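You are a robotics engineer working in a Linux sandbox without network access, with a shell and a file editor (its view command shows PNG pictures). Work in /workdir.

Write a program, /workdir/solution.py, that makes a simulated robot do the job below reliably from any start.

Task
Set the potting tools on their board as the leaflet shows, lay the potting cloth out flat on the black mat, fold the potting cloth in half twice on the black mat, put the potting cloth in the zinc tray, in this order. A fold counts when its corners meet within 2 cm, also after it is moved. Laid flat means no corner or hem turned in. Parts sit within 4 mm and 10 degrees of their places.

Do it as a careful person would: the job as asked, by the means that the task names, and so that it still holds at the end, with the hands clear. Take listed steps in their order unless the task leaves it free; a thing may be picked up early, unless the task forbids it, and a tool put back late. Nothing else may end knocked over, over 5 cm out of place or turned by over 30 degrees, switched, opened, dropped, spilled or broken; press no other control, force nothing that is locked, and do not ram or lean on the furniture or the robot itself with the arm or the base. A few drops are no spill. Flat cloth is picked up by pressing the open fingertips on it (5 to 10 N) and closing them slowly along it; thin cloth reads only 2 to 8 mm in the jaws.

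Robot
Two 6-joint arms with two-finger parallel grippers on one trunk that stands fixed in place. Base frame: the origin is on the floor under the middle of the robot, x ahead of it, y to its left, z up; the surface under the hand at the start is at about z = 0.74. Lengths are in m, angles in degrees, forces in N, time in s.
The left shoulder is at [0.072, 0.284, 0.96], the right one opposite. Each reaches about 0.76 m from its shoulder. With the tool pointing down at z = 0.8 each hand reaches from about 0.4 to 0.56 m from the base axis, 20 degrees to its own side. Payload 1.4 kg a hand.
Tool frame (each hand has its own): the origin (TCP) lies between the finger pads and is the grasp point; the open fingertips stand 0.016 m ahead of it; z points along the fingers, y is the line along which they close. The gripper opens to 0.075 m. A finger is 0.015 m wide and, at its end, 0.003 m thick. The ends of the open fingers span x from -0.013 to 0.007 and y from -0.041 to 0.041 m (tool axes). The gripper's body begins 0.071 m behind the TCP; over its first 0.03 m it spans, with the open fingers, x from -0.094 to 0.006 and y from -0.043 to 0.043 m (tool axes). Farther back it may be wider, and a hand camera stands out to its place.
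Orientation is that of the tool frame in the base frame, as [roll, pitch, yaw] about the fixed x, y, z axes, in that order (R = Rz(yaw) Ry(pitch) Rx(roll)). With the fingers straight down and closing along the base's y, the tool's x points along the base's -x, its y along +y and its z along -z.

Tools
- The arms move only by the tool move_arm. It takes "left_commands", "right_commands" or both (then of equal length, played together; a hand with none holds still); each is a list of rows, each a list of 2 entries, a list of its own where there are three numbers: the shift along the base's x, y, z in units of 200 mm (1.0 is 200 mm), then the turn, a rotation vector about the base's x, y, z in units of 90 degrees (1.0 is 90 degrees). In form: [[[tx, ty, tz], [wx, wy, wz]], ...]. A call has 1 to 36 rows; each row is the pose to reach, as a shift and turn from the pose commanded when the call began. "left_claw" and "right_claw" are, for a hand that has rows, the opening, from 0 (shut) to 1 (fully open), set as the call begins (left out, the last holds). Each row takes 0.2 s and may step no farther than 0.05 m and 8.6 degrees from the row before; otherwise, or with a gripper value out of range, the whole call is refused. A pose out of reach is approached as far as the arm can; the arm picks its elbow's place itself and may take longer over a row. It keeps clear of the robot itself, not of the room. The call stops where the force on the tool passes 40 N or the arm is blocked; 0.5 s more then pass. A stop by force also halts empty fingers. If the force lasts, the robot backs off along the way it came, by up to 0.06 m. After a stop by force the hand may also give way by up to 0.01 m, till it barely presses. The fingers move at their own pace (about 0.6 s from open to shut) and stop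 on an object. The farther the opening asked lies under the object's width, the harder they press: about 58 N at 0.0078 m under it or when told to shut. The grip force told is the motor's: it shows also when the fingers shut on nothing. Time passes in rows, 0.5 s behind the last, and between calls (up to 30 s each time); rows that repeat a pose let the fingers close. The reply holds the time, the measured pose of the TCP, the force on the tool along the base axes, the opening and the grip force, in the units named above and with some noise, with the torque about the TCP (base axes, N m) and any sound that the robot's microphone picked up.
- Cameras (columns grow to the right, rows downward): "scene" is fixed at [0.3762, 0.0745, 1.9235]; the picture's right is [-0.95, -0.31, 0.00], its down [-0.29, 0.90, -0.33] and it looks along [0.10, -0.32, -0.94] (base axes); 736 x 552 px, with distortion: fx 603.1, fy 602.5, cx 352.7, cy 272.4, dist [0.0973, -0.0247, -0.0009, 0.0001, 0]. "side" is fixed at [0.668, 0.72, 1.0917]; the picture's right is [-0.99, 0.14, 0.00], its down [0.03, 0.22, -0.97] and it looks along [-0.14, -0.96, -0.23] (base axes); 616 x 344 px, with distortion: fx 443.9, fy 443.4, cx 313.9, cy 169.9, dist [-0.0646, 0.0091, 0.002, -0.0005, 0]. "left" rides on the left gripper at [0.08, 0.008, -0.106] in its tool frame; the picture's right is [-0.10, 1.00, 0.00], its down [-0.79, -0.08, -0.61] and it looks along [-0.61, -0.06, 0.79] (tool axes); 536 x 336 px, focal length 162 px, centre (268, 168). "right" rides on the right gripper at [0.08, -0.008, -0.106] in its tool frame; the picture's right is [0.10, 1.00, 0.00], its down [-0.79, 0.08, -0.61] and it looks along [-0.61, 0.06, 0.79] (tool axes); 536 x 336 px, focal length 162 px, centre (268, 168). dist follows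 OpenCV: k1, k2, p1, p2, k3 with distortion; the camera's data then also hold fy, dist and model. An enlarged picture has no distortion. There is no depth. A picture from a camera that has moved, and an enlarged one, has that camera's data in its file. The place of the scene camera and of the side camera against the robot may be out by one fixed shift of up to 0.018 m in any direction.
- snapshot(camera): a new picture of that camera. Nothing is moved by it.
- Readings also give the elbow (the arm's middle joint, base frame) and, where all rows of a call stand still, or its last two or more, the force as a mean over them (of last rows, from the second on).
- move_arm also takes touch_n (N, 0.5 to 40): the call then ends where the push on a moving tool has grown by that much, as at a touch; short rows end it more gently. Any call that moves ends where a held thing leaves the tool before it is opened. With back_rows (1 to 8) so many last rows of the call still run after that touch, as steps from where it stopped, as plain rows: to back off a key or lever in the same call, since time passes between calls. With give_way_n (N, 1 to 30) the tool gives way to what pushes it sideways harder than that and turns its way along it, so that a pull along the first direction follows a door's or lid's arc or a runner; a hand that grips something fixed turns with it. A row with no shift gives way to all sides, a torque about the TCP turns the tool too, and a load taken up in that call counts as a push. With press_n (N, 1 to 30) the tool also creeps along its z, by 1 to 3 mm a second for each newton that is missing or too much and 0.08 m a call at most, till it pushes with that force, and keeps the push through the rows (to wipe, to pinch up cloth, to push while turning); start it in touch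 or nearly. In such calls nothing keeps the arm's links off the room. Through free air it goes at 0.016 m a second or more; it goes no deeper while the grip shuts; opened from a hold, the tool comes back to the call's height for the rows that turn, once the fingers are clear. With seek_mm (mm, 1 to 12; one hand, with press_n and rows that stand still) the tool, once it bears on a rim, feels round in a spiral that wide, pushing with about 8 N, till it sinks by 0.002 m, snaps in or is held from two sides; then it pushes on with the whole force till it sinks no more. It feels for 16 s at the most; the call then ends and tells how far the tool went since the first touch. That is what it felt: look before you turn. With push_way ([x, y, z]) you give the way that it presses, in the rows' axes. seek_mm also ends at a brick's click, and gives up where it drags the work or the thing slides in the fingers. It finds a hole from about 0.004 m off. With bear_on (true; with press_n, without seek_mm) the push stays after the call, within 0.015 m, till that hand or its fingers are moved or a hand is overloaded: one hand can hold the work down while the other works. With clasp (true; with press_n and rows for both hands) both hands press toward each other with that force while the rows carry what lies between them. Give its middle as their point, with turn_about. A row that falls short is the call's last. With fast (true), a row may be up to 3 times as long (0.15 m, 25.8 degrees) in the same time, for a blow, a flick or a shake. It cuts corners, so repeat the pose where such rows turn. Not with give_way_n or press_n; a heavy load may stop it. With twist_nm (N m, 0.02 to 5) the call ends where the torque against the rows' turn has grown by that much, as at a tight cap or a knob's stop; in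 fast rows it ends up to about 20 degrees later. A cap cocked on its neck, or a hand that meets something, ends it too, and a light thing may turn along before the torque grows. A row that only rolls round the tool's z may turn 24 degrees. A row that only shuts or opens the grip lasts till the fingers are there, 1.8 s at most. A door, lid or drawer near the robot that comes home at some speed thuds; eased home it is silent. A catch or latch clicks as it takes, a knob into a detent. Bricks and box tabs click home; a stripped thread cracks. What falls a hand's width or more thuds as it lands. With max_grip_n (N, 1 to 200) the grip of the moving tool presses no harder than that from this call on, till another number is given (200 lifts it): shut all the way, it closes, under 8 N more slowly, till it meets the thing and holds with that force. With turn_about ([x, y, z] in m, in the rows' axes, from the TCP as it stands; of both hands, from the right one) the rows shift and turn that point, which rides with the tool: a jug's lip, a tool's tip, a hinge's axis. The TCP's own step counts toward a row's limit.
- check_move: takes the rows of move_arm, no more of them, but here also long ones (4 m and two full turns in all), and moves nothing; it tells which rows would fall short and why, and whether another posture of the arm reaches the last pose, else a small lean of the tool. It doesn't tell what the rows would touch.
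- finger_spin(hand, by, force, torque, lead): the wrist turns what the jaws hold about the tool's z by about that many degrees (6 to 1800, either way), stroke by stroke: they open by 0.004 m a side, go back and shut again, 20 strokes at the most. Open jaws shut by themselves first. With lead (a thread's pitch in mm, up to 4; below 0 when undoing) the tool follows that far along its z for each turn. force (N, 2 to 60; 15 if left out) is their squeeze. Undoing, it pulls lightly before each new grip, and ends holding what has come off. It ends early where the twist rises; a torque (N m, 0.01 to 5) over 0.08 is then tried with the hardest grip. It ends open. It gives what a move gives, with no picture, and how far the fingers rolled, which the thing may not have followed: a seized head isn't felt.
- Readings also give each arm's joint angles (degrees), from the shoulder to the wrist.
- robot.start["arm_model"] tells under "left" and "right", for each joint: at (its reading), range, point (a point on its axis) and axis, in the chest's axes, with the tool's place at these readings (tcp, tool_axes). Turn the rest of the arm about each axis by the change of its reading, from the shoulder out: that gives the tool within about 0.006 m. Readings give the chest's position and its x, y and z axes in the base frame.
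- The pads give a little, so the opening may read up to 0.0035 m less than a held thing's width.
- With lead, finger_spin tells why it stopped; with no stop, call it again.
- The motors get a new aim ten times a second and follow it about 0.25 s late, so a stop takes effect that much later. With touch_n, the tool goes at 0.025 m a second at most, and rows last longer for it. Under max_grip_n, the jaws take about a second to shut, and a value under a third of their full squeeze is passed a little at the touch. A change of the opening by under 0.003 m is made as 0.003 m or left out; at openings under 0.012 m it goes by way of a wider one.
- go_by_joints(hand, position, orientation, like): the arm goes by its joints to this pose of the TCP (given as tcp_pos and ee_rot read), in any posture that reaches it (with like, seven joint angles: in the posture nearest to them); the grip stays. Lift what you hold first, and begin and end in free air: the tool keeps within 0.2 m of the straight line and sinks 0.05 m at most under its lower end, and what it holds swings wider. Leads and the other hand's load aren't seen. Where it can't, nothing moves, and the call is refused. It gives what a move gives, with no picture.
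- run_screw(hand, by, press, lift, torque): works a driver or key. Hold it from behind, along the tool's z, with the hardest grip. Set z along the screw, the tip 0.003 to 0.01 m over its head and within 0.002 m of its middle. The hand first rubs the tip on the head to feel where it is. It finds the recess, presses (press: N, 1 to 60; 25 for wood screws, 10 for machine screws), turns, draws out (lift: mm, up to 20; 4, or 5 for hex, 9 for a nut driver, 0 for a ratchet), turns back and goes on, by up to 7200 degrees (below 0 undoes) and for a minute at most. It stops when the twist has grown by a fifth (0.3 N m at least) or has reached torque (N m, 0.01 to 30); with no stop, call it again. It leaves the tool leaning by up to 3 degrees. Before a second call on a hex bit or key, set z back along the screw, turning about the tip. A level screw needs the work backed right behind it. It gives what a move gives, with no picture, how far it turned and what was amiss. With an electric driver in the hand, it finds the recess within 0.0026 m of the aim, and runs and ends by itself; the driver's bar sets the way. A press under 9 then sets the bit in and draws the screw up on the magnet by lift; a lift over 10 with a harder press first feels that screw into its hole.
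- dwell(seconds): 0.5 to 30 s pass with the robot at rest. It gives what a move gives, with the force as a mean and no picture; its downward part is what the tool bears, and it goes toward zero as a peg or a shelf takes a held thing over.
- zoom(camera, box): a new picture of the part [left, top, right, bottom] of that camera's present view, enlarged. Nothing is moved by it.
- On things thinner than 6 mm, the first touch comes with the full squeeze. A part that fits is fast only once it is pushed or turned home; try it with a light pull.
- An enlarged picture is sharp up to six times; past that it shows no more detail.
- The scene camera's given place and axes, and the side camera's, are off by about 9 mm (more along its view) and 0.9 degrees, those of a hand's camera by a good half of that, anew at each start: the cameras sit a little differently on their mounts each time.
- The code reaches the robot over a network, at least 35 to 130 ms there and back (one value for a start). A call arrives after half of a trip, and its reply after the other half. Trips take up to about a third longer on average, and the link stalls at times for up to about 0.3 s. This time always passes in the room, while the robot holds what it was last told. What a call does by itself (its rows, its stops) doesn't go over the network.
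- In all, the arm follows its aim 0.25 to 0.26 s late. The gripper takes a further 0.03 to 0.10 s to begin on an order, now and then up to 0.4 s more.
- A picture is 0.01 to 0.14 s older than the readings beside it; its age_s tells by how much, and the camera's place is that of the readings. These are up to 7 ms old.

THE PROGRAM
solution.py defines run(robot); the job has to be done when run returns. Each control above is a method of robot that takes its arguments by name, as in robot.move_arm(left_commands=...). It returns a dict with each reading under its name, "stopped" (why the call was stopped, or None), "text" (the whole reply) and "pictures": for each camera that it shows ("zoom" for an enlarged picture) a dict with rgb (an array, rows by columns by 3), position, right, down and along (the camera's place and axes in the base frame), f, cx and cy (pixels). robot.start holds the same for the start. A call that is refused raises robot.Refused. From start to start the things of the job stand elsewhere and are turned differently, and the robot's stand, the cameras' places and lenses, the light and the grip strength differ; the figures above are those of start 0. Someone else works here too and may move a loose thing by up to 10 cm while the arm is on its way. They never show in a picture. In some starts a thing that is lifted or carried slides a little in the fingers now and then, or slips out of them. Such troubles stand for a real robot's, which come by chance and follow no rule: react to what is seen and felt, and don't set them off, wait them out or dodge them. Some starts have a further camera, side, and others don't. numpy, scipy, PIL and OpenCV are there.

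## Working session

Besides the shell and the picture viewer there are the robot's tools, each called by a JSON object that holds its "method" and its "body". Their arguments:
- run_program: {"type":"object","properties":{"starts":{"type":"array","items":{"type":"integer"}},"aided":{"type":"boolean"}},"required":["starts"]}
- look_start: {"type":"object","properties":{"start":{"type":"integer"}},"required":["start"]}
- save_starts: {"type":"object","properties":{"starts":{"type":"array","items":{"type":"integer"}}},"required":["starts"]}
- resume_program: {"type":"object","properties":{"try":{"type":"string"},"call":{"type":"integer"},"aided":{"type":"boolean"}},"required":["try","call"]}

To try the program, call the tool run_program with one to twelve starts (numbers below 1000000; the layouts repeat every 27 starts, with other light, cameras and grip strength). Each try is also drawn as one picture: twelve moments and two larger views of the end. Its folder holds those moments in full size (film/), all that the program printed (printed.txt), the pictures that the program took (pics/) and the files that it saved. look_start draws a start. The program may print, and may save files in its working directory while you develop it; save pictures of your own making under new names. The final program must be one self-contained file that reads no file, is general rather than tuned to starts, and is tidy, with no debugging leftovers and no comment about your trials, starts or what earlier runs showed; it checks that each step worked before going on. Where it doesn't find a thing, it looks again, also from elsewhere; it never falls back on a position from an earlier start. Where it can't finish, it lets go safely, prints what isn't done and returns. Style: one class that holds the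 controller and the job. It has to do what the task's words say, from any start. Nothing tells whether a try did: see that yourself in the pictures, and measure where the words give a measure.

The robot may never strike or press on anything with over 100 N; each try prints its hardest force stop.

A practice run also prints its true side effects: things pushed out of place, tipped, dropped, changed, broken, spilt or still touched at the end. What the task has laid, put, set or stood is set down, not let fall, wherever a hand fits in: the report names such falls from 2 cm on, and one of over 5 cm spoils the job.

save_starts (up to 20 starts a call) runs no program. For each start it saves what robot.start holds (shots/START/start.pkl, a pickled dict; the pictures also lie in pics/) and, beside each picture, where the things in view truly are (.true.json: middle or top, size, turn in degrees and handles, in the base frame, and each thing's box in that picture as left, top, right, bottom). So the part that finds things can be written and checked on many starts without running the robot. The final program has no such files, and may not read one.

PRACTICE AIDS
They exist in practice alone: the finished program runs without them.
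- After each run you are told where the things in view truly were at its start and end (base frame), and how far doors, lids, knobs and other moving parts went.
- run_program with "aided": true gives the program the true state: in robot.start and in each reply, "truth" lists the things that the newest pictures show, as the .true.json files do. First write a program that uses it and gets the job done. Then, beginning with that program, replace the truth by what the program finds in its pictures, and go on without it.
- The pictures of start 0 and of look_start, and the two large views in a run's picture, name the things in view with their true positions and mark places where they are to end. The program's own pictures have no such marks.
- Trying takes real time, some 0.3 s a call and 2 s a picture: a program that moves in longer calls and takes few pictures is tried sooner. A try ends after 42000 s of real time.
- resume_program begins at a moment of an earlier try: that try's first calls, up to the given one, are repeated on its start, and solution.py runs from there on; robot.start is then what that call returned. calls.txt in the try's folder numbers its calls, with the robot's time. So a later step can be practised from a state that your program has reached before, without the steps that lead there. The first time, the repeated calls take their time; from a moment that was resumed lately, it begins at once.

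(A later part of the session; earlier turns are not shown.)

```bash
cd /workdir && python3 - <<'EOF'
s=open('mock.py').read()
s=s.replace("s.calls=0\n","s.calls=0;s.stuck={};s.far=0\n")
s=s.replace("P={h:s.cmd[h].copy() for h in HANDS}","P={h:s.stuck.get(h,s.cmd[h]).copy() for h in HANDS}")
s=s.replace("if solve_arm(h,T)[1]<-.05: log('   MOCK unreachable',h,T[:3,3])","s.far+=solve_arm(h,T)[1]<-.05 and h not in s.stuck")
s=s.replace("s.cmd[h]=last;n=len(rows)\n","""s.cmd[h]=last;n=len(rows)
            if 'press_n' in k and h not in s.stuck:
                s.stuck[h]=last;s.cmd[h]=shifted(last,(k['press_n']+3)*give(h,solve_arm(h,last)[0]))
            elif 'press_n' not in k: s.stuck.pop(h,0)
""")
s=s.replace("if max(s.gap.values())<.005 and norm(d)>s.maxspan:","if max(s.gap.values())<.005 and norm(d)>s.maxspan and P['left'][2,3]>1:")
open('mock.py','w').write(s)
EOF
sed -i "s/j.robot.clock)/round(j.robot.clock),j.robot.far)/" t15.py; python3 t15.py 1 16 4 25 14 2>&1 | grep -v "pinch\|moved\|flip"
```

```text
== layout 1 share 0.20 [(array([0.3649, 0.143 ]), 0.0), (array([0.5223, 0.0261]), 0.3)] 0.3
   stretch 0.200 -> 0.470 0.445 0.002 0.002
   lay way 170 cost 0.03 8.5 drag 0.07 len 0.27 [array([0.3104, 0.3152]), array([ 0.2357, -0.1083])]
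[ 0.9848 -0.1736] 1.9 51 0
== layout 1 share 0.52 [(array([0.2765, 0.3183]), 0.0), (array([0.4675, 0.1266]), 0.5)] 0.3
   stretch 0.255 -> 0.345 0.318 0.002 0.002
   lay way 0 cost 0.47 7.9 drag 0.07 len 0.35 [array([0.6419, 0.1905]), array([ 0.6419, -0.1105])]
[-1. -0.] 2.0 44 0
== layout 1 share 0.87 [(array([0.5766, 0.2017]), 0.1), (array([ 0.5504, -0.0962]), 0.2)] 0.3
   stretch 0.279 -> 0.339 0.315 0.002 0.002
   lay way 0 cost 0.47 7.1 drag 0.07 len 0.35 [array([0.6419, 0.1899]), array([ 0.6419, -0.1099])]
[-1. -0.] 2.1 45 0
== layout 16 share 0.20 [(array([ 0.3154, -0.007 ]), 0.0), (array([ 0.4726, -0.1244]), 0.0)] 0.3
   stretch 0.200 -> 0.470 0.446 0.002 0.002
   lay way -170 cost 0.04 11.9 drag 0.07 len 0.27 [array([0.2156, 0.1492]), array([ 0.2905, -0.2761])]
[0.9848 0.1736] 1.8 53 0
== layout 16 share 0.52 [(array([0.2255, 0.1676]), 0.7), (array([ 0.4182, -0.023 ]), 0.0)] 0.3
   stretch 0.254 -> 0.344 0.317 0.002 0.002
   lay way 0 cost 0.37 8.0 drag 0.035 len 0.35 [array([0.6119, 0.0404]), array([ 0.6119, -0.2604])]
[-1. -0.] 1.6 45 0
== layout 16 share 0.87 [(array([0.527 , 0.0516]), 0.2), (array([ 0.4994, -0.2475]), 0.0)] 0.3
   stretch 0.280 -> 0.340 0.315 0.002 0.002
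   lay way 0 cost 0.37 8.2 drag 0.035 len 0.35 [array([0.6119, 0.04  ]), array([ 0.6119, -0.26  ])]
[-1. -0.] 1.5 44 0
== layout 4 share 0.20 [(array([0.4648, 0.1431]), 0.0), (array([ 0.5981, -0.019 ]), 1.3)] 0.3
   stretch 0.200 -> 0.470 0.445 0.002 0.002
   lay way 0 cost 0.29 9.5 drag 0.07 len 0.27 [array([0.691, 0.335]), array([ 0.691, -0.095])]
[-1. -0.] 1.6 52 1
== layout 4 share 0.49 [(array([0.3853, 0.2646]), 1.6), (array([0.541 , 0.0801]), 0.8)] 0.8
   stretch 0.212 -> 0.332 0.311 0.002 0.002
   lay way 10 cost 1.34 9.5 drag 0.07 len 0.35 [array([0.6434, 0.2375]), array([ 0.6952, -0.0564])]
[-0.9848 -0.1736] 2.9 48 0
== layout 4 share 0.92 [(array([0.3745, 0.1987]), 0.0), (array([ 0.3586, -0.0932]), 1.4)] 0.3
   stretch 0.271 -> 0.331 0.311 0.002 0.002
   lay way 180 cost 0.90 12.0 drag 0.07 len 0.35 [array([0.33  , 0.2091]), array([ 0.33  , -0.0891])]
[ 1. -0.] 1.6 42 0
== layout 25 share 0.20 [(array([0.3156, 0.2931]), 0.0), (array([0.4737, 0.1769]), 0.8)] 0.3
   stretch 0.200 -> 0.470 0.445 0.002 0.002
   lay way -10 cost 0.03 4.5 drag 0.0 len 0.27 [array([0.5663, 0.4583]), array([0.4916, 0.0348])]
[-0.9848  0.1736] 1.5 49 0
== layout 25 share 0.52 [(array([0.4101, 0.2665]), 0.0), (array([0.2056, 0.0294]), 0.5)] 0.3
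   stretch 0.288 -> 0.348 0.319 0.002 0.002
   lay way -10 cost 0.20 9.3 drag 0.0 len 0.35 [array([0.6154, 0.378 ]), array([0.563 , 0.0809])]
[-0.9848  0.1736] 1.6 42 0
== layout 25 share 0.94 [(array([0.5291, 0.3497]), 0.0), (array([0.4996, 0.0528]), 0.5)] 0.3
   stretch 0.276 -> 0.336 0.313 0.002 0.002
   lay way -10 cost 0.21 7.4 drag 0.0 len 0.35 [array([0.6153, 0.3768]), array([0.5633, 0.0821])]
[-0.9848  0.1736] 1.5 44 0
== layout 14 share 0.20 [(array([ 0.4154, -0.0068]), 0.0), (array([ 0.5727, -0.1242]), 0.2)] 0.3
   stretch 0.200 -> 0.470 0.446 0.002 0.002
   lay way 0 cost 0.09 10.1 drag 0.07 len 0.27 [array([0.661 , 0.1054]), array([ 0.661 , -0.3254])]
[-1. -0.] 1.6 54 0
== layout 14 share 0.48 [(array([ 0.5099, -0.0327]), 0.2), (array([ 0.3052, -0.2712]), 0.0)] 0.3
   stretch 0.295 -> 0.355 0.323 0.002 0.002
   lay way 10 cost 0.79 7.8 drag 0.07 len 0.35 [array([0.6328, 0.04  ]), array([ 0.6855, -0.259 ])]
[-0.9848 -0.1736] 1.6 43 0
== layout 14 share 0.84 [(array([0.6269, 0.0517]), 1.6), (array([ 0.6004, -0.2463]), 0.2)] 0.5
   stretch 0.275 -> 0.335 0.313 0.002 0.002
   lay way 10 cost 0.79 6.6 drag 0.07 len 0.35 [array([0.6333, 0.0378]), array([ 0.6853, -0.2567])]
[-0.9848 -0.1736] 1.9 46 0
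```

```bash
cd /workdir && python3 - <<'EOF'
s=open('exp/devhead.py').read()
s=s.replace("            r = f(**a)\n","            t0 = time.time(); r = f(**a); key = k + ('P' if 'press_n' in a else ''); s.real[key] = s.real.get(key, 0) + time.time() - t0\n")
s=s.replace("s.n = 0;","s.n = 0; s.real = {};")
open('exp/devhead.py','w').write(s)
EOF
cat >> exp/clib.py <<'EOF'
def dev_hang(j):
    j.robot.snapshot(camera='left');log('   hang',np.round(true_corners(j)*1e3).astype(int).tolist(),j.tip('left'),j.tip('right'))
def dev_end(j): pass
def tray_things(j):
    T=j.robot.truth;d={}
    for n,t in T.items():
        if 'size' in t and any(k in n for k in ('bottle','blower','tub','spool')): d[n]=[solid(pose(p=t['centre']),(0,0,t['size'][2]/2),t['size'][0]/2)]
        elif 'mini' in n: d[n]=[solid(flat_pose(*t['centre'],math.radians(t['yaw'])),np.array(t['size'])/2)]
    return d
def keep_view(j,v,k):
    pickle.dump(dict(origin=v.origin,tones=v.tones.astype(np.float16),unk=v.unk,rgb=v.rgb,truth=j.robot.truth['potting cloth']),open('v_%s.pkl'%k,'wb'))
def times(j): log('real',{k:round(v) for k,v in j.robot.real.items()},'cpu %.0f'%time.process_time())
EOF
cat > exp/d2.py <<'EOF'
def run(robot):
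    j=PottingJob(Counted(robot))
    j.park(); j.survey(); m=j.calibrate(); j.dev_things=tray_things(j); log('calib',m.max()); checkpoint(j)
    rng=np.random.default_rng(0);trailing=None;fails=0
    for k in range(6):
        v=j.look_at_cloth();t=j.robot.truth['potting cloth'];keep_view(j,v,k)
        done=t['lies_open']>.96 and sum(c.own>.5 for c in v.corners)>=4
        g=None if done or k==5 else j.choose_grips(v,trailing,rng,.05+.15*fails)
        if g: v.marks=[x.point for x in g.values()]
        frame(draw_view(v,true_corners(j)),'%d %.2f %.2f'%(k,t['lies_open'],v.share))
        log('ROUND',k,t['lies_open'],np.round(true_corners(j)*1e3).astype(int).tolist(),'t %.0f'%j.reading['clock'])
        if done or k==5: break
        trailing=j.spread_once(v,g) if g else None
        fails=fails+1 if trailing is None else 0
        j.park();checkpoint(j)
    times(j)
EOF
./mk.sh clib d2
```

```text
(no output)
```

{"method": "run_program", "body": {"starts": [1,2,5,11,13,16,17,20,23,26], "aided": true}}

```text
start 1: the program ran to its end; ended at 438 s after 243 calls; force stops 0; side effects: none; picture: runs/022_start1/film.png
truly, at the start (base frame, m): tool board middle [0.442, 0.427, 0.751], turned -147.0 degrees; red mini spade middle [0.462, -0.362, 0.753], turned -13.0 degrees; yellow mini rake middle [0.497, -0.204, 0.754], turned -13.0 degrees; blue mini brush middle [0.448, -0.414, 0.753], turned -13.0 degrees; purple mini dibber middle [0.484, -0.256, 0.753], turned -13.0 degrees; white mini fork middle [0.474, -0.309, 0.753], turned -13.0 degrees; squeeze bottle middle [0.593, -0.374, 0.807], turned -103.0 degrees; air blower middle [0.576, -0.446, 0.8], turned -103.0 degrees; sealed powder tub middle [0.609, -0.302, 0.767], turned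 -103.0 degrees; twine spool middle [0.625, -0.23, 0.769], turned -103.0 degrees; potting cloth middle [0.44, 0.089, 0.764], its own corners [[0.339, 0.162, 0.743], [0.428, 0.092, 0.743], [0.546, 0.012, 0.743], [0.366, 0.131, 0.77]], 20% lying open; black mat top [0.436, 0.1, 0.742], turned -90.0 degrees; kit tray top [0.518, -0.319, 0.744], turned -103.0 degrees; zinc tray middle [0.518, -0.319, 0.748], turned -103.0 degrees
truly, at the end (base frame, m): tool board middle [0.442, 0.427, 0.751], turned -147.0 degrees; red mini spade middle [0.462, -0.362, 0.753], turned -13.0 degrees; yellow mini rake middle [0.497, -0.204, 0.754], turned -13.0 degrees; blue mini brush middle [0.448, -0.414, 0.753], turned -13.0 degrees; purple mini dibber middle [0.484, -0.256, 0.753], turned -13.0 degrees; white mini fork middle [0.474, -0.309, 0.753], turned -13.0 degrees; squeeze bottle middle [0.593, -0.374, 0.807], turned -103.0 degrees; air blower middle [0.576, -0.446, 0.8], turned -103.0 degrees; sealed powder tub middle [0.609, -0.302, 0.767], turned -103.0 degrees; twine spool middle [0.625, -0.23, 0.769], turned -103.0 degrees; potting cloth middle [0.497, 0.064, 0.745], its own corners [[0.639, 0.195, 0.743], [0.661, -0.107, 0.743], [0.309, -0.115, 0.743], [0.343, 0.252, 0.744]], 91% lying open; black mat top [0.436, 0.1, 0.742], turned -90.0 degrees; kit tray top [0.518, -0.319, 0.744], turned -103.0 degrees

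start 2: the program ran to its end; ended at 486 s after 265 calls; force stops 2, the hardest at 53 N; side effects: none; picture: runs/022_start2/film.png
truly, at the start (base frame, m): tool board middle [0.337, 0.545, 0.751], turned -30.0 degrees; red mini spade middle [0.58, -0.22, 0.754], turned 157.0 degrees; yellow mini rake middle [0.519, -0.37, 0.755], turned 157.0 degrees; blue mini brush middle [0.603, -0.17, 0.754], turned 157.0 degrees; purple mini dibber middle [0.54, -0.32, 0.754], turned 158.0 degrees; white mini fork middle [0.559, -0.269, 0.754], turned 158.0 degrees; squeeze bottle middle [0.453, -0.186, 0.808], turned 67.0 degrees; air blower middle [0.482, -0.117, 0.802], turned 67.0 degrees; sealed powder tub middle [0.425, -0.254, 0.769], turned 67.0 degrees; twine spool middle [0.397, -0.322, 0.77], turned 67.0 degrees; potting cloth middle [0.363, 0.199, 0.772], its own corners [[0.261, 0.248, 0.748], [0.362, 0.195, 0.743], [0.501, 0.137, 0.744], [0.282, 0.238, 0.779]], 18% lying open; black mat top [0.386, 0.15, 0.742], turned -90.0 degrees; kit tray top [0.518, -0.252, 0.745], turned 67.0 degrees; zinc tray middle [0.518, -0.252, 0.749], turned 67.0 degrees
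truly, at the end (base frame, m): tool board middle [0.337, 0.545, 0.751], turned -30.0 degrees; red mini spade middle [0.58, -0.22, 0.754], turned 157.0 degrees; yellow mini rake middle [0.519, -0.37, 0.755], turned 157.0 degrees; blue mini brush middle [0.603, -0.17, 0.754], turned 157.0 degrees; purple mini dibber middle [0.54, -0.32, 0.754], turned 158.0 degrees; white mini fork middle [0.559, -0.269, 0.754], turned 158.0 degrees; squeeze bottle middle [0.453, -0.186, 0.808], turned 67.0 degrees; air blower middle [0.482, -0.117, 0.802], turned 67.0 degrees; sealed powder tub middle [0.425, -0.254, 0.769], turned 67.0 degrees; twine spool middle [0.397, -0.322, 0.77], turned 67.0 degrees; potting cloth middle [0.524, 0.202, 0.751], its own corners [[0.288, 0.139, 0.745], [0.641, 0.06, 0.749], [0.604, 0.259, 0.783], [0.432, 0.18, 0.745]], 48% lying open; black mat top [0.386, 0.15, 0.742], turned -90.0 degrees; kit tray top [0.518, -0.252, 0.745], turned 67.0 degrees

start 5: the program ran to its end; ended at 494 s after 311 calls; force stops 1, the hardest at 54 N; side effects: none; picture: runs/022_start5/film.png
truly, at the start (base frame, m): tool board middle [0.352, 0.422, 0.751], turned -26.0 degrees; red mini spade middle [0.494, -0.272, 0.754], turned -134.0 degrees; yellow mini rake middle [0.611, -0.384, 0.755], turned -134.0 degrees; blue mini brush middle [0.457, -0.233, 0.755], turned -134.0 degrees; purple mini dibber middle [0.573, -0.346, 0.754], turned -134.0 degrees; white mini fork middle [0.533, -0.31, 0.754], turned -134.0 degrees; squeeze bottle middle [0.416, -0.378, 0.808], turned 136.0 degrees; air blower middle [0.363, -0.326, 0.801], turned 136.0 degrees; sealed powder tub middle [0.469, -0.429, 0.768], turned 136.0 degrees;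 twine spool middle [0.522, -0.48, 0.769], turned 136.0 degrees; potting cloth middle [0.349, 0.037, 0.763], its own corners [[0.289, 0.14, 0.751], [0.339, 0.056, 0.743], [0.389, -0.115, 0.743], [0.301, 0.125, 0.767]], 20% lying open; black mat top [0.386, 0.05, 0.742], turned -90.0 degrees; kit tray top [0.501, -0.342, 0.745], turned 136.0 degrees; zinc tray middle [0.501, -0.342, 0.749], turned 136.0 degrees
truly, at the end (base frame, m): tool board middle [0.352, 0.422, 0.751], turned -26.0 degrees; red mini spade middle [0.494, -0.272, 0.754], turned -134.0 degrees; yellow mini rake middle [0.611, -0.384, 0.755], turned -134.0 degrees; blue mini brush middle [0.457, -0.233, 0.755], turned -134.0 degrees; purple mini dibber middle [0.573, -0.346, 0.754], turned -134.0 degrees; white mini fork middle [0.533, -0.31, 0.754], turned -134.0 degrees; squeeze bottle middle [0.416, -0.378, 0.808], turned 136.0 degrees; air blower middle [0.363, -0.326, 0.801], turned 136.0 degrees; sealed powder tub middle [0.469, -0.429, 0.768], turned 136.0 degrees; twine spool middle [0.522, -0.48, 0.769], turned 136.0 degrees; potting cloth middle [0.437, 0.037, 0.744], its own corners [[0.591, 0.233, 0.743], [0.239, 0.174, 0.766], [0.295, -0.184, 0.742], [0.631, -0.101, 0.745]], 94% lying open; black mat top [0.386, 0.05, 0.742], turned -90.0 degrees; kit tray top [0.501, -0.342, 0.745], turned 136.0 degrees

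start 11: the program crashed; ended at 263 s after 153 calls; force stops 0; side effects: potting cloth is still touched; picture: runs/022_start11/film.png
truly, at the start (base frame, m): tool board middle [0.431, 0.502, 0.751], turned -140.0 degrees; red mini spade middle [0.599, -0.289, 0.754], turned 140.0 degrees; yellow mini rake middle [0.496, -0.414, 0.755], turned 140.0 degrees; blue mini brush middle [0.636, -0.249, 0.754], turned 140.0 degrees; purple mini dibber middle [0.531, -0.373, 0.754], turned 140.0 degrees; white mini fork middle [0.564, -0.33, 0.754], turned 140.0 degrees; squeeze bottle middle [0.489, -0.219, 0.808], turned 50.0 degrees; air blower middle [0.536, -0.162, 0.802], turned 50.0 degrees; sealed powder tub middle [0.441, -0.275, 0.769], turned 50.0 degrees; twine spool middle [0.393, -0.332, 0.77], turned 50.0 degrees; potting cloth middle [0.427, 0.146, 0.763], its own corners [[0.363, 0.236, 0.753], [0.424, 0.151, 0.743], [0.502, 0.017, 0.743], [0.423, 0.231, 0.748]], 18% lying open; black mat top [0.436, 0.1, 0.742], turned -90.0 degrees; kit tray top [0.53, -0.301, 0.745], turned 50.0 degrees; zinc tray middle [0.53, -0.301, 0.749], turned 50.0 degrees
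truly, at the end (base frame, m): tool board middle [0.431, 0.502, 0.751], turned -140.0 degrees; red mini spade middle [0.599, -0.289, 0.754], turned 140.0 degrees; yellow mini rake middle [0.496, -0.414, 0.755], turned 140.0 degrees; blue mini brush middle [0.636, -0.249, 0.754], turned 140.0 degrees; purple mini dibber middle [0.531, -0.373, 0.754], turned 140.0 degrees; white mini fork middle [0.564, -0.33, 0.754], turned 140.0 degrees; squeeze bottle middle [0.489, -0.219, 0.808], turned 50.0 degrees; air blower middle [0.536, -0.162, 0.802], turned 50.0 degrees; sealed powder tub middle [0.441, -0.275, 0.769], turned 50.0 degrees; twine spool middle [0.393, -0.332, 0.77], turned 50.0 degrees; potting cloth middle [0.524, 0.123, 0.745], its own corners [[0.709, 0.246, 0.758], [0.39, 0.325, 0.745], [0.312, -0.04, 0.743], [0.686, -0.055, 0.742]], 89% lying open; black mat top [0.436, 0.1, 0.742], turned -90.0 degrees; kit tray top [0.53, -0.301, 0.745], turned 50.0 degrees; leaflet middle [0.775, 0.46, 0.873], turned -90.0 degrees; zinc tray middle [0.53, -0.301, 0.749], turned 50.0 degrees
Traceback (most recent call last):
  File "solution.py", line 1541, in run
    trailing=j.spread_once(v,g) if g else None
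             ~~~~~~~~~~~~~^^^^^
  File "solution.py", line 1434, in spread_once
    self.let_go(HANDS)
    ~~~~~~~~~~~^^^^^^^
  File "solution.py", line 1231, in let_go
    self.follow({h: [shifted(self.where(h), 0.07 * UP)] for h in hands}, 0.025, still=0)
    ~~~~~~~~~~~^^^^^^^^^^^^^^^^^^^^^^^^^^^^^^^^^^^^^^^^^^^^^^^^^^^^^^^^^^^^^^^^^^^^^^^^^
  File "solution.py", line 1130, in follow
    return self.play(paths, **{"free": True, **options})
           ~~~~~~~~~^^^^^^^^^^^^^^^^^^^^^^^^^^^^^^^^^^^^
  File "solution.py", line 803, in play
    self.reading = self.robot.move_arm(**call)
                   ~~~~~~~~~~~~~~~~~~~^^^^^^^^
  File "solution.py", line 1455, in g
    t0 = time.time(); r = f(**a); key = k + ('P' if 'press_n' in a else ''); s.real[key] = s.real.get(key, 0) + time.time() - t0
                          ~^^^^^
Refused: row 1 steps farther than a row can; nothing moved

start 13: the program ran to its end; ended at 315 s after 184 calls; force stops 0; side effects: none; picture: runs/022_start13/film.png
truly, at the start (base frame, m): tool board middle [0.419, 0.427, 0.75], turned -46.0 degrees; red mini spade middle [0.375, -0.384, 0.754], turned -20.0 degrees; yellow mini rake middle [0.428, -0.231, 0.756], turned -20.0 degrees; blue mini brush middle [0.355, -0.434, 0.754], turned -19.0 degrees; purple mini dibber middle [0.409, -0.282, 0.755], turned -20.0 degrees; white mini fork middle [0.393, -0.334, 0.754], turned -20.0 degrees; squeeze bottle middle [0.503, -0.412, 0.808], turned -110.0 degrees; air blower middle [0.479, -0.482, 0.8], turned -110.0 degrees; sealed powder tub middle [0.528, -0.342, 0.769], turned -110.0 degrees; twine spool middle [0.553, -0.273, 0.771], turned -110.0 degrees; potting cloth middle [0.432, 0.008, 0.764], its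 own corners [[0.34, 0.112, 0.747], [0.425, 0.008, 0.743], [0.529, -0.088, 0.743], [0.39, 0.084, 0.769]], 22% lying open; black mat top [0.436, 0.0, 0.742], turned -90.0 degrees; kit tray top [0.436, -0.349, 0.745], turned -110.0 degrees; zinc tray middle [0.436, -0.349, 0.749], turned -110.0 degrees
truly, at the end (base frame, m): tool board middle [0.439, 0.462, 0.75], turned -47.0 degrees; red mini spade middle [0.375, -0.384, 0.754], turned -20.0 degrees; yellow mini rake middle [0.428, -0.231, 0.756], turned -20.0 degrees; blue mini brush middle [0.355, -0.434, 0.754], turned -19.0 degrees; purple mini dibber middle [0.409, -0.282, 0.755], turned -20.0 degrees; white mini fork middle [0.393, -0.334, 0.754], turned -20.0 degrees; squeeze bottle middle [0.503, -0.412, 0.808], turned -110.0 degrees; air blower middle [0.479, -0.482, 0.8], turned -110.0 degrees; sealed powder tub middle [0.528, -0.342, 0.769], turned -110.0 degrees; twine spool middle [0.553, -0.273, 0.771], turned -110.0 degrees; potting cloth middle [0.502, 0.066, 0.745], its own corners [[0.33, 0.265, 0.745], [0.313, -0.103, 0.745], [0.68, -0.1, 0.742], [0.65, 0.107, 0.745]], 88% lying open; black mat top [0.436, 0.0, 0.742], turned -90.0 degrees; kit tray top [0.436, -0.349, 0.745], turned -110.0 degrees

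start 16: the program ran to its end; ended at 416 s after 247 calls; force stops 0; side effects: none; picture: runs/022_start16/film.png
truly, at the start (base frame, m): tool board middle [0.379, 0.268, 0.751], turned 43.0 degrees; red mini spade middle [0.453, -0.461, 0.753], turned 154.0 degrees; yellow mini rake middle [0.383, -0.607, 0.754], turned 154.0 degrees; blue mini brush middle [0.479, -0.413, 0.753], turned 154.0 degrees; purple mini dibber middle [0.407, -0.558, 0.753], turned 154.0 degrees; white mini fork middle [0.429, -0.509, 0.753], turned 154.0 degrees; squeeze bottle middle [0.329, -0.418, 0.807], turned 64.0 degrees; air blower middle [0.362, -0.352, 0.8], turned 64.0 degrees; sealed powder tub middle [0.296, -0.485, 0.767], turned 64.0 degrees; twine spool middle [0.264, -0.551, 0.769], turned 64.0 degrees; potting cloth middle [0.444, -0.108, 0.768], its own corners [[0.386, 0.001, 0.75], [0.437, -0.094, 0.743], [0.509, -0.23, 0.746], [0.403, -0.024, 0.778]], 19% lying open; black mat top [0.386, -0.05, 0.742], turned -90.0 degrees; kit tray top [0.389, -0.489, 0.744], turned 64.0 degrees; zinc tray middle [0.389, -0.489, 0.748], turned 64.0 degrees
truly, at the end (base frame, m): tool board middle [0.379, 0.268, 0.751], turned 43.0 degrees; red mini spade middle [0.453, -0.461, 0.753], turned 154.0 degrees; yellow mini rake middle [0.383, -0.607, 0.754], turned 154.0 degrees; blue mini brush middle [0.479, -0.413, 0.753], turned 154.0 degrees; purple mini dibber middle [0.407, -0.558, 0.753], turned 154.0 degrees; white mini fork middle [0.429, -0.509, 0.753], turned 154.0 degrees; squeeze bottle middle [0.329, -0.418, 0.807], turned 64.0 degrees; air blower middle [0.362, -0.352, 0.8], turned 64.0 degrees; sealed powder tub middle [0.296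, -0.485, 0.767], turned 64.0 degrees; twine spool middle [0.264, -0.551, 0.769], turned 64.0 degrees; potting cloth middle [0.4, -0.11, 0.746], its own corners [[0.598, 0.034, 0.754], [0.526, -0.326, 0.741], [0.223, -0.243, 0.743], [0.276, 0.082, 0.743]], 88% lying open; black mat top [0.386, -0.05, 0.742], turned -90.0 degrees; kit tray top [0.389, -0.489, 0.744], turned 64.0 degrees

start 17: the program ran to its end; ended at 483 s after 285 calls; force stops 2, the hardest at 57 N; side effects: none; picture: runs/022_start17/film.png
truly, at the start (base frame, m): tool board middle [0.461, 0.298, 0.751], turned -112.0 degrees; red mini spade middle [0.61, -0.527, 0.753], turned 103.0 degrees; yellow mini rake middle [0.453, -0.564, 0.754], turned 103.0 degrees; blue mini brush middle [0.663, -0.517, 0.753], turned 103.0 degrees; purple mini dibber middle [0.505, -0.552, 0.753], turned 103.0 degrees; white mini fork middle [0.558, -0.538, 0.753], turned 103.0 degrees; squeeze bottle middle [0.565, -0.403, 0.807], turned 13.0 degrees; air blower middle [0.637, -0.387, 0.8], turned 13.0 degrees; sealed powder tub middle [0.493, -0.42, 0.767], turned 13.0 degrees; twine spool middle [0.421, -0.436, 0.769], turned 13.0 degrees; potting cloth middle [0.507, -0.035, 0.765], its own corners [[0.425, 0.06, 0.743], [0.491, -0.026, 0.743], [0.563, -0.165, 0.743], [0.447, 0.042, 0.751]], 19% lying open; black mat top [0.486, -0.05, 0.742], turned -90.0 degrees; kit tray top [0.548, -0.494, 0.744], turned 13.0 degrees; zinc tray middle [0.548, -0.494, 0.748], turned 13.0 degrees
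truly, at the end (base frame, m): tool board middle [0.46, 0.3, 0.751], turned -111.0 degrees; red mini spade middle [0.61, -0.527, 0.753], turned 103.0 degrees; yellow mini rake middle [0.453, -0.564, 0.754], turned 103.0 degrees; blue mini brush middle [0.663, -0.517, 0.753], turned 103.0 degrees; purple mini dibber middle [0.505, -0.552, 0.753], turned 103.0 degrees; white mini fork middle [0.558, -0.538, 0.753], turned 103.0 degrees; squeeze bottle middle [0.565, -0.403, 0.807], turned 13.0 degrees; air blower middle [0.637, -0.387, 0.8], turned 13.0 degrees; sealed powder tub middle [0.493, -0.42, 0.767], turned 13.0 degrees; twine spool middle [0.421, -0.436, 0.769], turned 13.0 degrees; potting cloth middle [0.52, -0.046, 0.744], its own corners [[0.702, 0.128, 0.751], [0.35, 0.149, 0.745], [0.328, -0.226, 0.746], [0.704, -0.223, 0.743]], 96% lying open; black mat top [0.486, -0.05, 0.742], turned -90.0 degrees; kit tray top [0.548, -0.494, 0.744], turned 13.0 degrees

start 20: the program ran to its end; ended at 367 s after 206 calls; force stops 0; side effects: none; picture: runs/022_start20/film.png
truly, at the start (base frame, m): tool board middle [0.423, 0.352, 0.751], turned 14.0 degrees; red mini spade middle [0.595, -0.318, 0.755], turned -177.0 degrees; yellow mini rake middle [0.605, -0.48, 0.755], turned -177.0 degrees; blue mini brush middle [0.595, -0.264, 0.755], turned -177.0 degrees; purple mini dibber middle [0.603, -0.426, 0.754], turned -177.0 degrees; white mini fork middle [0.598, -0.372, 0.754], turned -177.0 degrees; squeeze bottle middle [0.466, -0.342, 0.808], turned 93.0 degrees; air blower middle [0.462, -0.268, 0.802], turned 93.0 degrees; sealed powder tub middle [0.47, -0.416, 0.768], turned 93.0 degrees; twine spool middle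 [0.474, -0.49, 0.769], turned 93.0 degrees; potting cloth middle [0.38, -0.008, 0.762], its own corners [[0.308, 0.091, 0.743], [0.37, 0.005, 0.743], [0.441, -0.151, 0.743], [0.339, 0.066, 0.752]], 19% lying open; black mat top [0.386, -0.05, 0.742], turned -90.0 degrees; kit tray top [0.553, -0.374, 0.745], turned 93.0 degrees; zinc tray middle [0.553, -0.374, 0.749], turned 93.0 degrees
truly, at the end (base frame, m): tool board middle [0.423, 0.352, 0.751], turned 14.0 degrees; red mini spade middle [0.595, -0.318, 0.755], turned -177.0 degrees; yellow mini rake middle [0.605, -0.48, 0.755], turned -177.0 degrees; blue mini brush middle [0.595, -0.264, 0.755], turned -177.0 degrees; purple mini dibber middle [0.603, -0.426, 0.754], turned -177.0 degrees; white mini fork middle [0.598, -0.372, 0.754], turned -177.0 degrees; squeeze bottle middle [0.466, -0.342, 0.808], turned 93.0 degrees; air blower middle [0.462, -0.268, 0.802], turned 93.0 degrees; sealed powder tub middle [0.47, -0.416, 0.768], turned 93.0 degrees; twine spool middle [0.474, -0.49, 0.769], turned 93.0 degrees; potting cloth middle [0.374, -0.026, 0.748], its own corners [[0.44, 0.168, 0.743], [0.567, -0.154, 0.743], [0.239, -0.221, 0.748], [0.183, 0.082, 0.743]], 75% lying open; black mat top [0.386, -0.05, 0.742], turned -90.0 degrees; kit tray top [0.553, -0.374, 0.745], turned 93.0 degrees

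start 23: the program crashed; ended at 372 s after 222 calls; force stops 0; side effects: none; picture: runs/022_start23/film.png
truly, at the start (base frame, m): tool board middle [0.506, 0.44, 0.751], turned 14.0 degrees; red mini spade middle [0.473, -0.411, 0.753], turned -5.0 degrees; yellow mini rake middle [0.486, -0.249, 0.754], turned -5.0 degrees; blue mini brush middle [0.466, -0.465, 0.753], turned -5.0 degrees; purple mini dibber middle [0.481, -0.303, 0.753], turned -5.0 degrees; white mini fork middle [0.478, -0.357, 0.753], turned -5.0 degrees; squeeze bottle middle [0.604, -0.405, 0.807], turned -95.0 degrees; air blower middle [0.597, -0.479, 0.8], turned -95.0 degrees; sealed powder tub middle [0.611, -0.332, 0.767], turned -95.0 degrees; twine spool middle [0.617, -0.258, 0.769], turned -95.0 degrees; potting cloth middle [0.456, 0.016, 0.765], its own corners [[0.358, 0.098, 0.749], [0.441, 0.023, 0.743], [0.541, -0.096, 0.743], [0.409, 0.055, 0.782]], 20% lying open; black mat top [0.436, 0.1, 0.742], turned -90.0 degrees; kit tray top [0.523, -0.361, 0.744], turned -95.0 degrees; zinc tray middle [0.523, -0.361, 0.748], turned -95.0 degrees
truly, at the end (base frame, m): tool board middle [0.506, 0.44, 0.751], turned 14.0 degrees; red mini spade middle [0.473, -0.411, 0.753], turned -5.0 degrees; yellow mini rake middle [0.486, -0.249, 0.754], turned -5.0 degrees; blue mini brush middle [0.466, -0.465, 0.753], turned -5.0 degrees; purple mini dibber middle [0.481, -0.303, 0.753], turned -5.0 degrees; white mini fork middle [0.478, -0.357, 0.753], turned -5.0 degrees; squeeze bottle middle [0.604, -0.405, 0.807], turned -95.0 degrees; air blower middle [0.597, -0.479, 0.8], turned -95.0 degrees; sealed powder tub middle [0.611, -0.332, 0.767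], turned -95.0 degrees; twine spool middle [0.617, -0.258, 0.769], turned -95.0 degrees; potting cloth middle [0.323, 0.132, 0.758], its own corners [[0.447, 0.117, 0.743], [0.292, 0.028, 0.766], [0.415, 0.107, 0.793], [0.34, 0.085, 0.743]], 19% lying open; black mat top [0.436, 0.1, 0.742], turned -90.0 degrees; kit tray top [0.523, -0.361, 0.744], turned -95.0 degrees
Traceback (most recent call last):
  File "solution.py", line 1541, in run
    trailing=j.spread_once(v,g) if g else None
             ~~~~~~~~~~~~~^^^^^
  File "solution.py", line 1395, in spread_once
    grip = self.take_corner(hand, grips[hand])
  File "solution.py", line 1386, in take_corner
    if self.pinch(hand, T, PINCH_GAP + 0.005 * attempt):
       ~~~~~~~~~~^^^^^^^^^^^^^^^^^^^^^^^^^^^^^^^^^^^^^^
  File "solution.py", line 1222, in pinch
    self.follow({hand: [shifted(self.where(hand), 0.025 * UP)]}, 0.015)
    ~~~~~~~~~~~^^^^^^^^^^^^^^^^^^^^^^^^^^^^^^^^^^^^^^^^^^^^^^^^^^^^^^^^
  File "solution.py", line 1130, in follow
    return self.play(paths, **{"free": True, **options})
           ~~~~~~~~~^^^^^^^^^^^^^^^^^^^^^^^^^^^^^^^^^^^^
  File "solution.py", line 803, in play
    self.reading = self.robot.move_arm(**call)
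                   ~~~~~~~~~~~~~~~~~~~^^^^^^^^
  File "solution.py", line 1455, in g
    t0 = time.time(); r = f(**a); key = k + ('P' if 'press_n' in a else ''); s.real[key] = s.real.get(key, 0) + time.time() - t0
                          ~^^^^^
Refused: row 6 steps farther than a row can; nothing moved

start 26: the program ran to its end; ended at 445 s after 257 calls; force stops 1, the hardest at 44 N; side effects: none; picture: runs/022_start26/film.png
truly, at the start (base frame, m): tool board middle [0.524, 0.33, 0.751], turned 157.0 degrees; red mini spade middle [0.414, -0.475, 0.753], turned -12.0 degrees; yellow mini rake middle [0.447, -0.317, 0.754], turned -12.0 degrees; blue mini brush middle [0.4, -0.527, 0.753], turned -12.0 degrees; purple mini dibber middle [0.435, -0.369, 0.753], turned -12.0 degrees; white mini fork middle [0.425, -0.422, 0.753], turned -12.0 degrees; squeeze bottle middle [0.545, -0.486, 0.807], turned -102.0 degrees; air blower middle [0.529, -0.559, 0.8], turned -102.0 degrees; sealed powder tub middle [0.56, -0.414, 0.767], turned -102.0 degrees; twine spool middle [0.576, -0.342, 0.769], turned -102.0 degrees; potting cloth middle [0.555, -0.045, 0.767], its own corners [[0.461, 0.036, 0.744], [0.549, -0.06, 0.743], [0.64, -0.163, 0.743], [0.507, 0.006, 0.772]], 19% lying open; black mat top [0.486, 0.0, 0.742], turned -90.0 degrees; kit tray top [0.469, -0.432, 0.744], turned -102.0 degrees; zinc tray middle [0.469, -0.432, 0.748], turned -102.0 degrees
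truly, at the end (base frame, m): tool board middle [0.524, 0.33, 0.751], turned 157.0 degrees; red mini spade middle [0.414, -0.475, 0.753], turned -12.0 degrees; yellow mini rake middle [0.447, -0.317, 0.754], turned -12.0 degrees; blue mini brush middle [0.4, -0.527, 0.753], turned -12.0 degrees; purple mini dibber middle [0.435, -0.369, 0.753], turned -12.0 degrees; white mini fork middle [0.425, -0.422, 0.753], turned -12.0 degrees; squeeze bottle middle [0.545, -0.486, 0.807], turned -102.0 degrees; air blower middle [0.529, -0.559, 0.8], turned -102.0 degrees; sealed powder tub middle [0.56, -0.414, 0.767], turned -102.0 degrees; twine spool middle [0.576, -0.342, 0.769], turned -102.0 degrees; potting cloth middle [0.528, -0.095, 0.746], its own corners [[0.298, -0.21, 0.745], [0.422, 0.126, 0.743], [0.639, -0.024, 0.743], [0.588, -0.166, 0.745]], 81% lying open; black mat top [0.486, 0.0, 0.742], turned -90.0 degrees; kit tray top [0.469, -0.432, 0.744], turned -102.0 degrees
```

```bash
cd /workdir && cat > fm2.py <<'EOF'
import sys,glob,os
from tools_m import montage
import numpy as np
d=sorted(glob.glob('/workdir/runs/*'));k=os.path.basename(d[-1])[:3] if len(sys.argv)<5 else sys.argv[4]
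ds=sorted([x for x in d if os.path.basename(x).startswith(k)],key=lambda x:int(x.split('start')[-1]))
sc=float(sys.argv[1]);a,b=int(sys.argv[2]),int(sys.argv[3])
R=[sorted(glob.glob(x+'/f_*.png')) for x in ds[a:b]];n=max(map(len,R));F=[];L=[]
for x,f in zip(ds[a:b],R): F+=f+[np.zeros((8,8,3),np.uint8)]*(n-len(f));L+=['\n'+x[18:]]+['']*(n-1)
montage(F,'/workdir/tmp/m.png',n,sc,L)
EOF
python3 fm2.py .55 0 5; grep -h "real\|calib" runs/022_*/dev.txt
```

```text
calib 2.540028301163892
real {'move_arm': 919, 'snapshot': 16, 'dwell': 6, 'zoom': 29, 'move_armP': 357} cpu 17
calib 6.662966525596939
calib 2.168867640315358
real {'move_arm': 689, 'snapshot': 14, 'dwell': 7, 'zoom': 19, 'move_armP': 252} cpu 14
calib 2.708596608211855
real {'move_arm': 912, 'snapshot': 15, 'dwell': 6, 'zoom': 20, 'move_armP': 306} cpu 17
calib 5.971331885980087
real {'move_arm': 859, 'snapshot': 15, 'dwell': 7, 'zoom': 24, 'move_armP': 356} cpu 17
calib 2.7226559716545755
real {'move_arm': 1018, 'snapshot': 16, 'dwell': 6, 'zoom': 24, 'move_armP': 334} cpu 19
calib 1.6446997532256726
real {'move_arm': 857, 'snapshot': 16, 'dwell': 6, 'zoom': 18, 'move_armP': 254} cpu 17
calib 3.5147804542938554
calib 2.371600465478053
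real {'move_arm': 896, 'snapshot': 16, 'dwell': 6, 'zoom': 26, 'move_armP': 370} cpu 16
calib 2.927983294783426
real {'move_arm': 947, 'snapshot': 16, 'dwell': 5, 'zoom': 30, 'move_armP': 358} cpu 18
```

View /workdir/tmp/m.png

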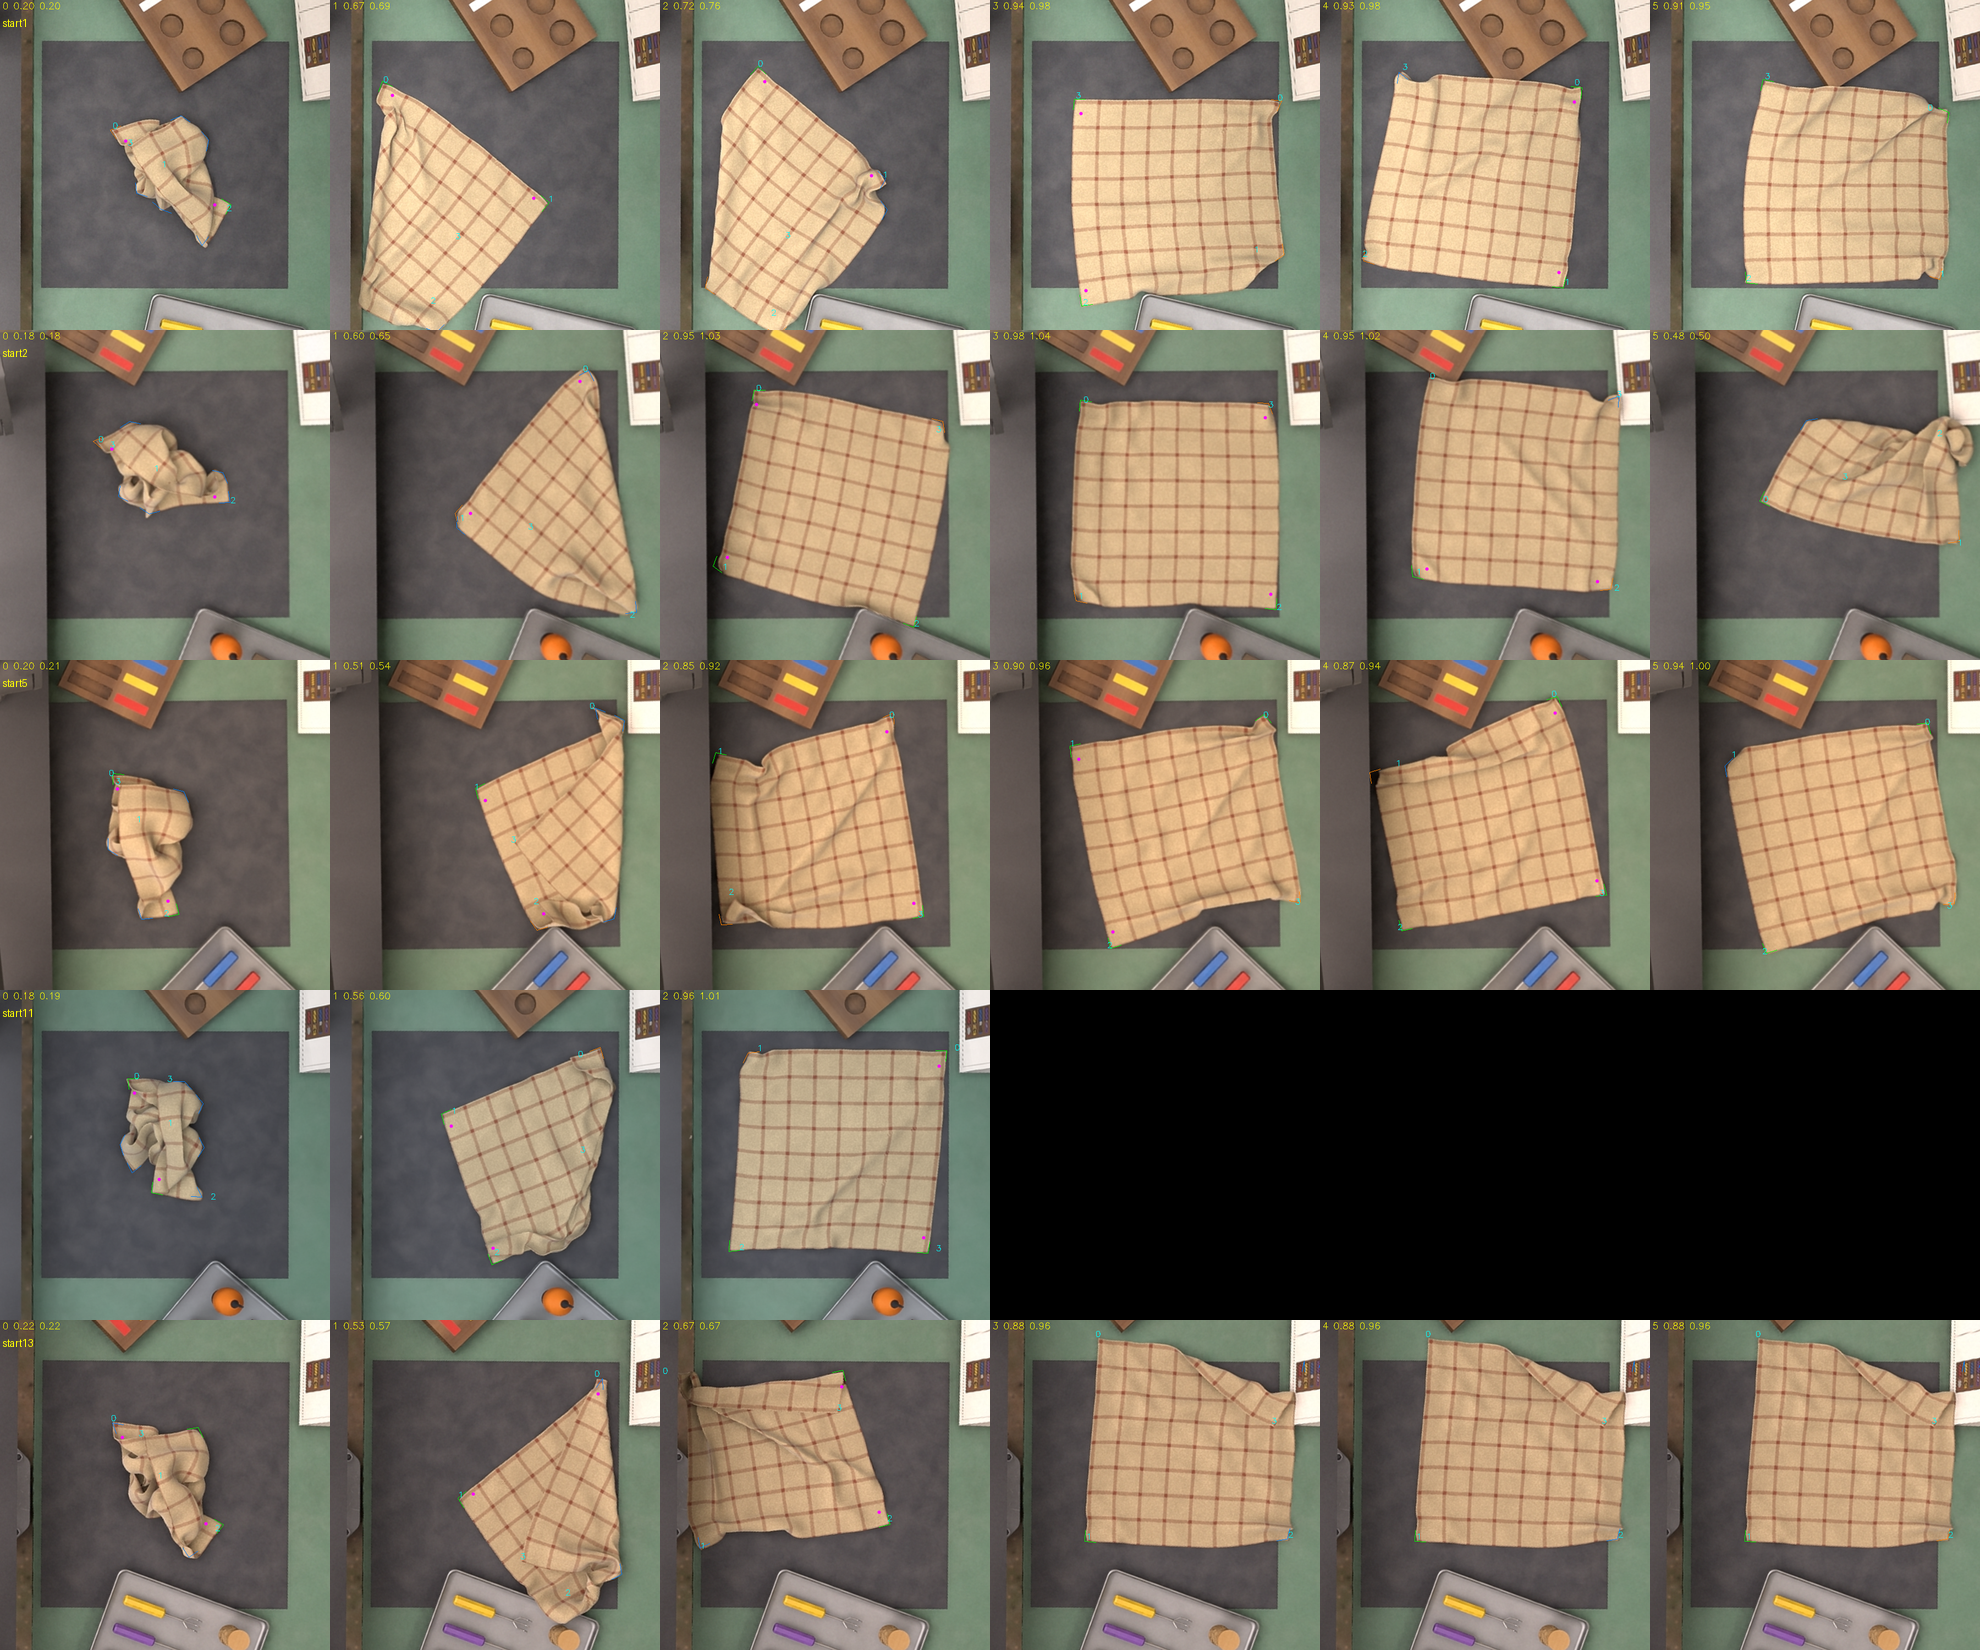

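```bash
cd /workdir && python3 fm2.py .55 5 10 && cp tmp/m.png tmp/m2.png && cut -c1-150 runs/022_start1/dev.txt | grep -v CHECK
```

```text
calib 2.540028301163892
ROUND 0 0.2 [[339, 162, 743], [428, 92, 743], [546, 12, 743], [366, 131, 770]] t 79
   moved right [-1. -0.] own 1.0
   pinch right lean 20 0.0018 [[1, -1, 5], [1, 0, 2], [-3, 4, 2], [-1, 5, 2], [25, 14, 76]]
   moved left [ 5. -0.] own 0.2
   pinch left lean 0 0.0008 [[3, 0, 5], [3, -1, 5], [7, -3, 4], [12, -5, 6], [15, -9, 31]]
   hand cam left 1
   moved left [-9. -4.] own 0.8
   pinch left lean 0 0.0028 [[2, 0, 5], [5, 0, 5], [7, -1, 4], [7, -1, 4], [13, -2, 32]]
   stretch 0.216 -> 0.366 0.333 0.0029 0.002
   hang [[447, 227, 1165], [487, 188, 870], [392, -145, 896], [451, 67, 959]] [0.469 0.208 1.175] [ 0.439 -0.1    1.054]
   flip False False
   lay way 180 cost 0.35 9.8 drag 0.07 len 0.35 [array([0.239, 0.204]), array([ 0.238, -0.109])]
ROUND 1 0.67 [[231, 246, 743], [531, 29, 743], [317, -156, 743], [362, -39, 743]] t 163
   moved right [-1.  0.] own 1.0
   pinch right lean 20 0.002 [[1, -1, 4], [1, -1, 1], [2, 1, 0], [6, 2, 0], [27, 16, 73]]
   hand cam left 0
   pinch left lean 4 0.0 [[1, 2, 3], [2, 3, 3], [0, 3, 3], [-1, 4, 3], [8, 3, 30]]
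   hand cam left 0
   pinch left lean 4 0.0 [[-1, 0, 4], [-1, 1, 4], [12, -4, 3], [11, -5, 3], [10, 4, 22]]
   hand cam left 0
   [stop] 141 stopped in row 3 (left hand): the held thing left the tool; the comman
   pinch left lean 4 0.0 [[-1, 3, 4], [0, 3, 4], [9, -2, 4], [9, -2, 4], [9, 3, 26]]
ROUND 2 0.72 [[312, 275, 743], [539, 73, 746], [336, -178, 750], [362, -37, 743]] t 252
   moved left [-1. -1.] own 0.9
   pinch left lean 0 0.0018 [[-1, 0, 3], [0, 1, 3], [-1, 1, 3], [-1, 1, 3], [2, 2, 28]]
   moved right [ 8. 11.] own 0.2
   pinch right lean 32 0.0022 [[1, 2, 8], [1, 2, 2], [10, 6, 0], [11, 6, 0], [22, 13, 44]]
   stretch 0.249 -> 0.309 0.280 0.0018 0.0022
   hang [[475, 193, 1147], [424, -66, 1112], [449, -128, 811], [446, 219, 809]] [0.457 0.198 1.15 ] [ 0.457 -0.082  1.139]
   flip True False
   lay way -0 cost 0.20 8.2 drag 0.07 len 0.35 [array([0.642, 0.188]), array([ 0.641, -0.076])]
ROUND 3 0.94 [[657, 213, 751], [614, -63, 743], [303, -159, 741], [290, 217, 743]] t 316
   moved left [-2. -1.] own 1.0
   pinch left lean 4 0.002 [[1, 2, 4], [1, 2, 4], [0, 2, 3], [0, 2, 3], [1, 2, 28]]
   moved right [-10.  17.] own 0.9
   pinch right lean 4 0.0022 [[-1, 0, 3], [0, 0, 2], [-1, -1, 2], [-1, -1, 2], [3, -1, 28]]
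   stretch 0.285 -> 0.345 0.316 0.002 0.0021
   hang [[431, 282, 894], [473, -41, 816], [444, -92, 1144], [471, 224, 1135]] [0.464 0.214 1.152] [ 0.451 -0.102  1.153]
   flip True False
   lay way 170 cost 0.34 9.8 drag 0.07 len 0.35 [array([0.278, 0.245]), array([ 0.224, -0.049])]
ROUND 4 0.93 [[597, 241, 743], [579, -122, 743], [211, -71, 743], [284, 269, 743]] t 374
   moved right [-1.  1.] own 1.0
   pinch right lean 20 0.0022 [[3, 2, 8], [0, 0, 0], [2, -3, -1], [2, -2, -1], [27, 8, 75]]
   moved left [ 30. -27.] own 1.0
   pinch left lean 24 0.0024 [[5, 1, 9], [7, 1, 3], [13, 1, 2], [13, 1, 2], [32, -2, 60]]
   stretch 0.278 -> 0.338 0.295 0.0021 0.0022
   hang [[459, 217, 1102], [479, -75, 1109], [466, -67, 778], [433, 284, 830]] [0.47  0.214 1.13 ] [ 0.462 -0.081  1.118]
   flip True False
   lay way -0 cost 0.20 7.1 drag 0.07 len 0.35 [array([0.642, 0.191]), array([ 0.641, -0.079])]
ROUND 5 0.91 [[639, 195, 743], [661, -107, 743], [309, -115, 743], [343, 252, 744]] t 438
real {'move_arm': 919, 'snapshot': 16, 'dwell': 6, 'zoom': 29, 'move_armP': 357} cpu 17
```

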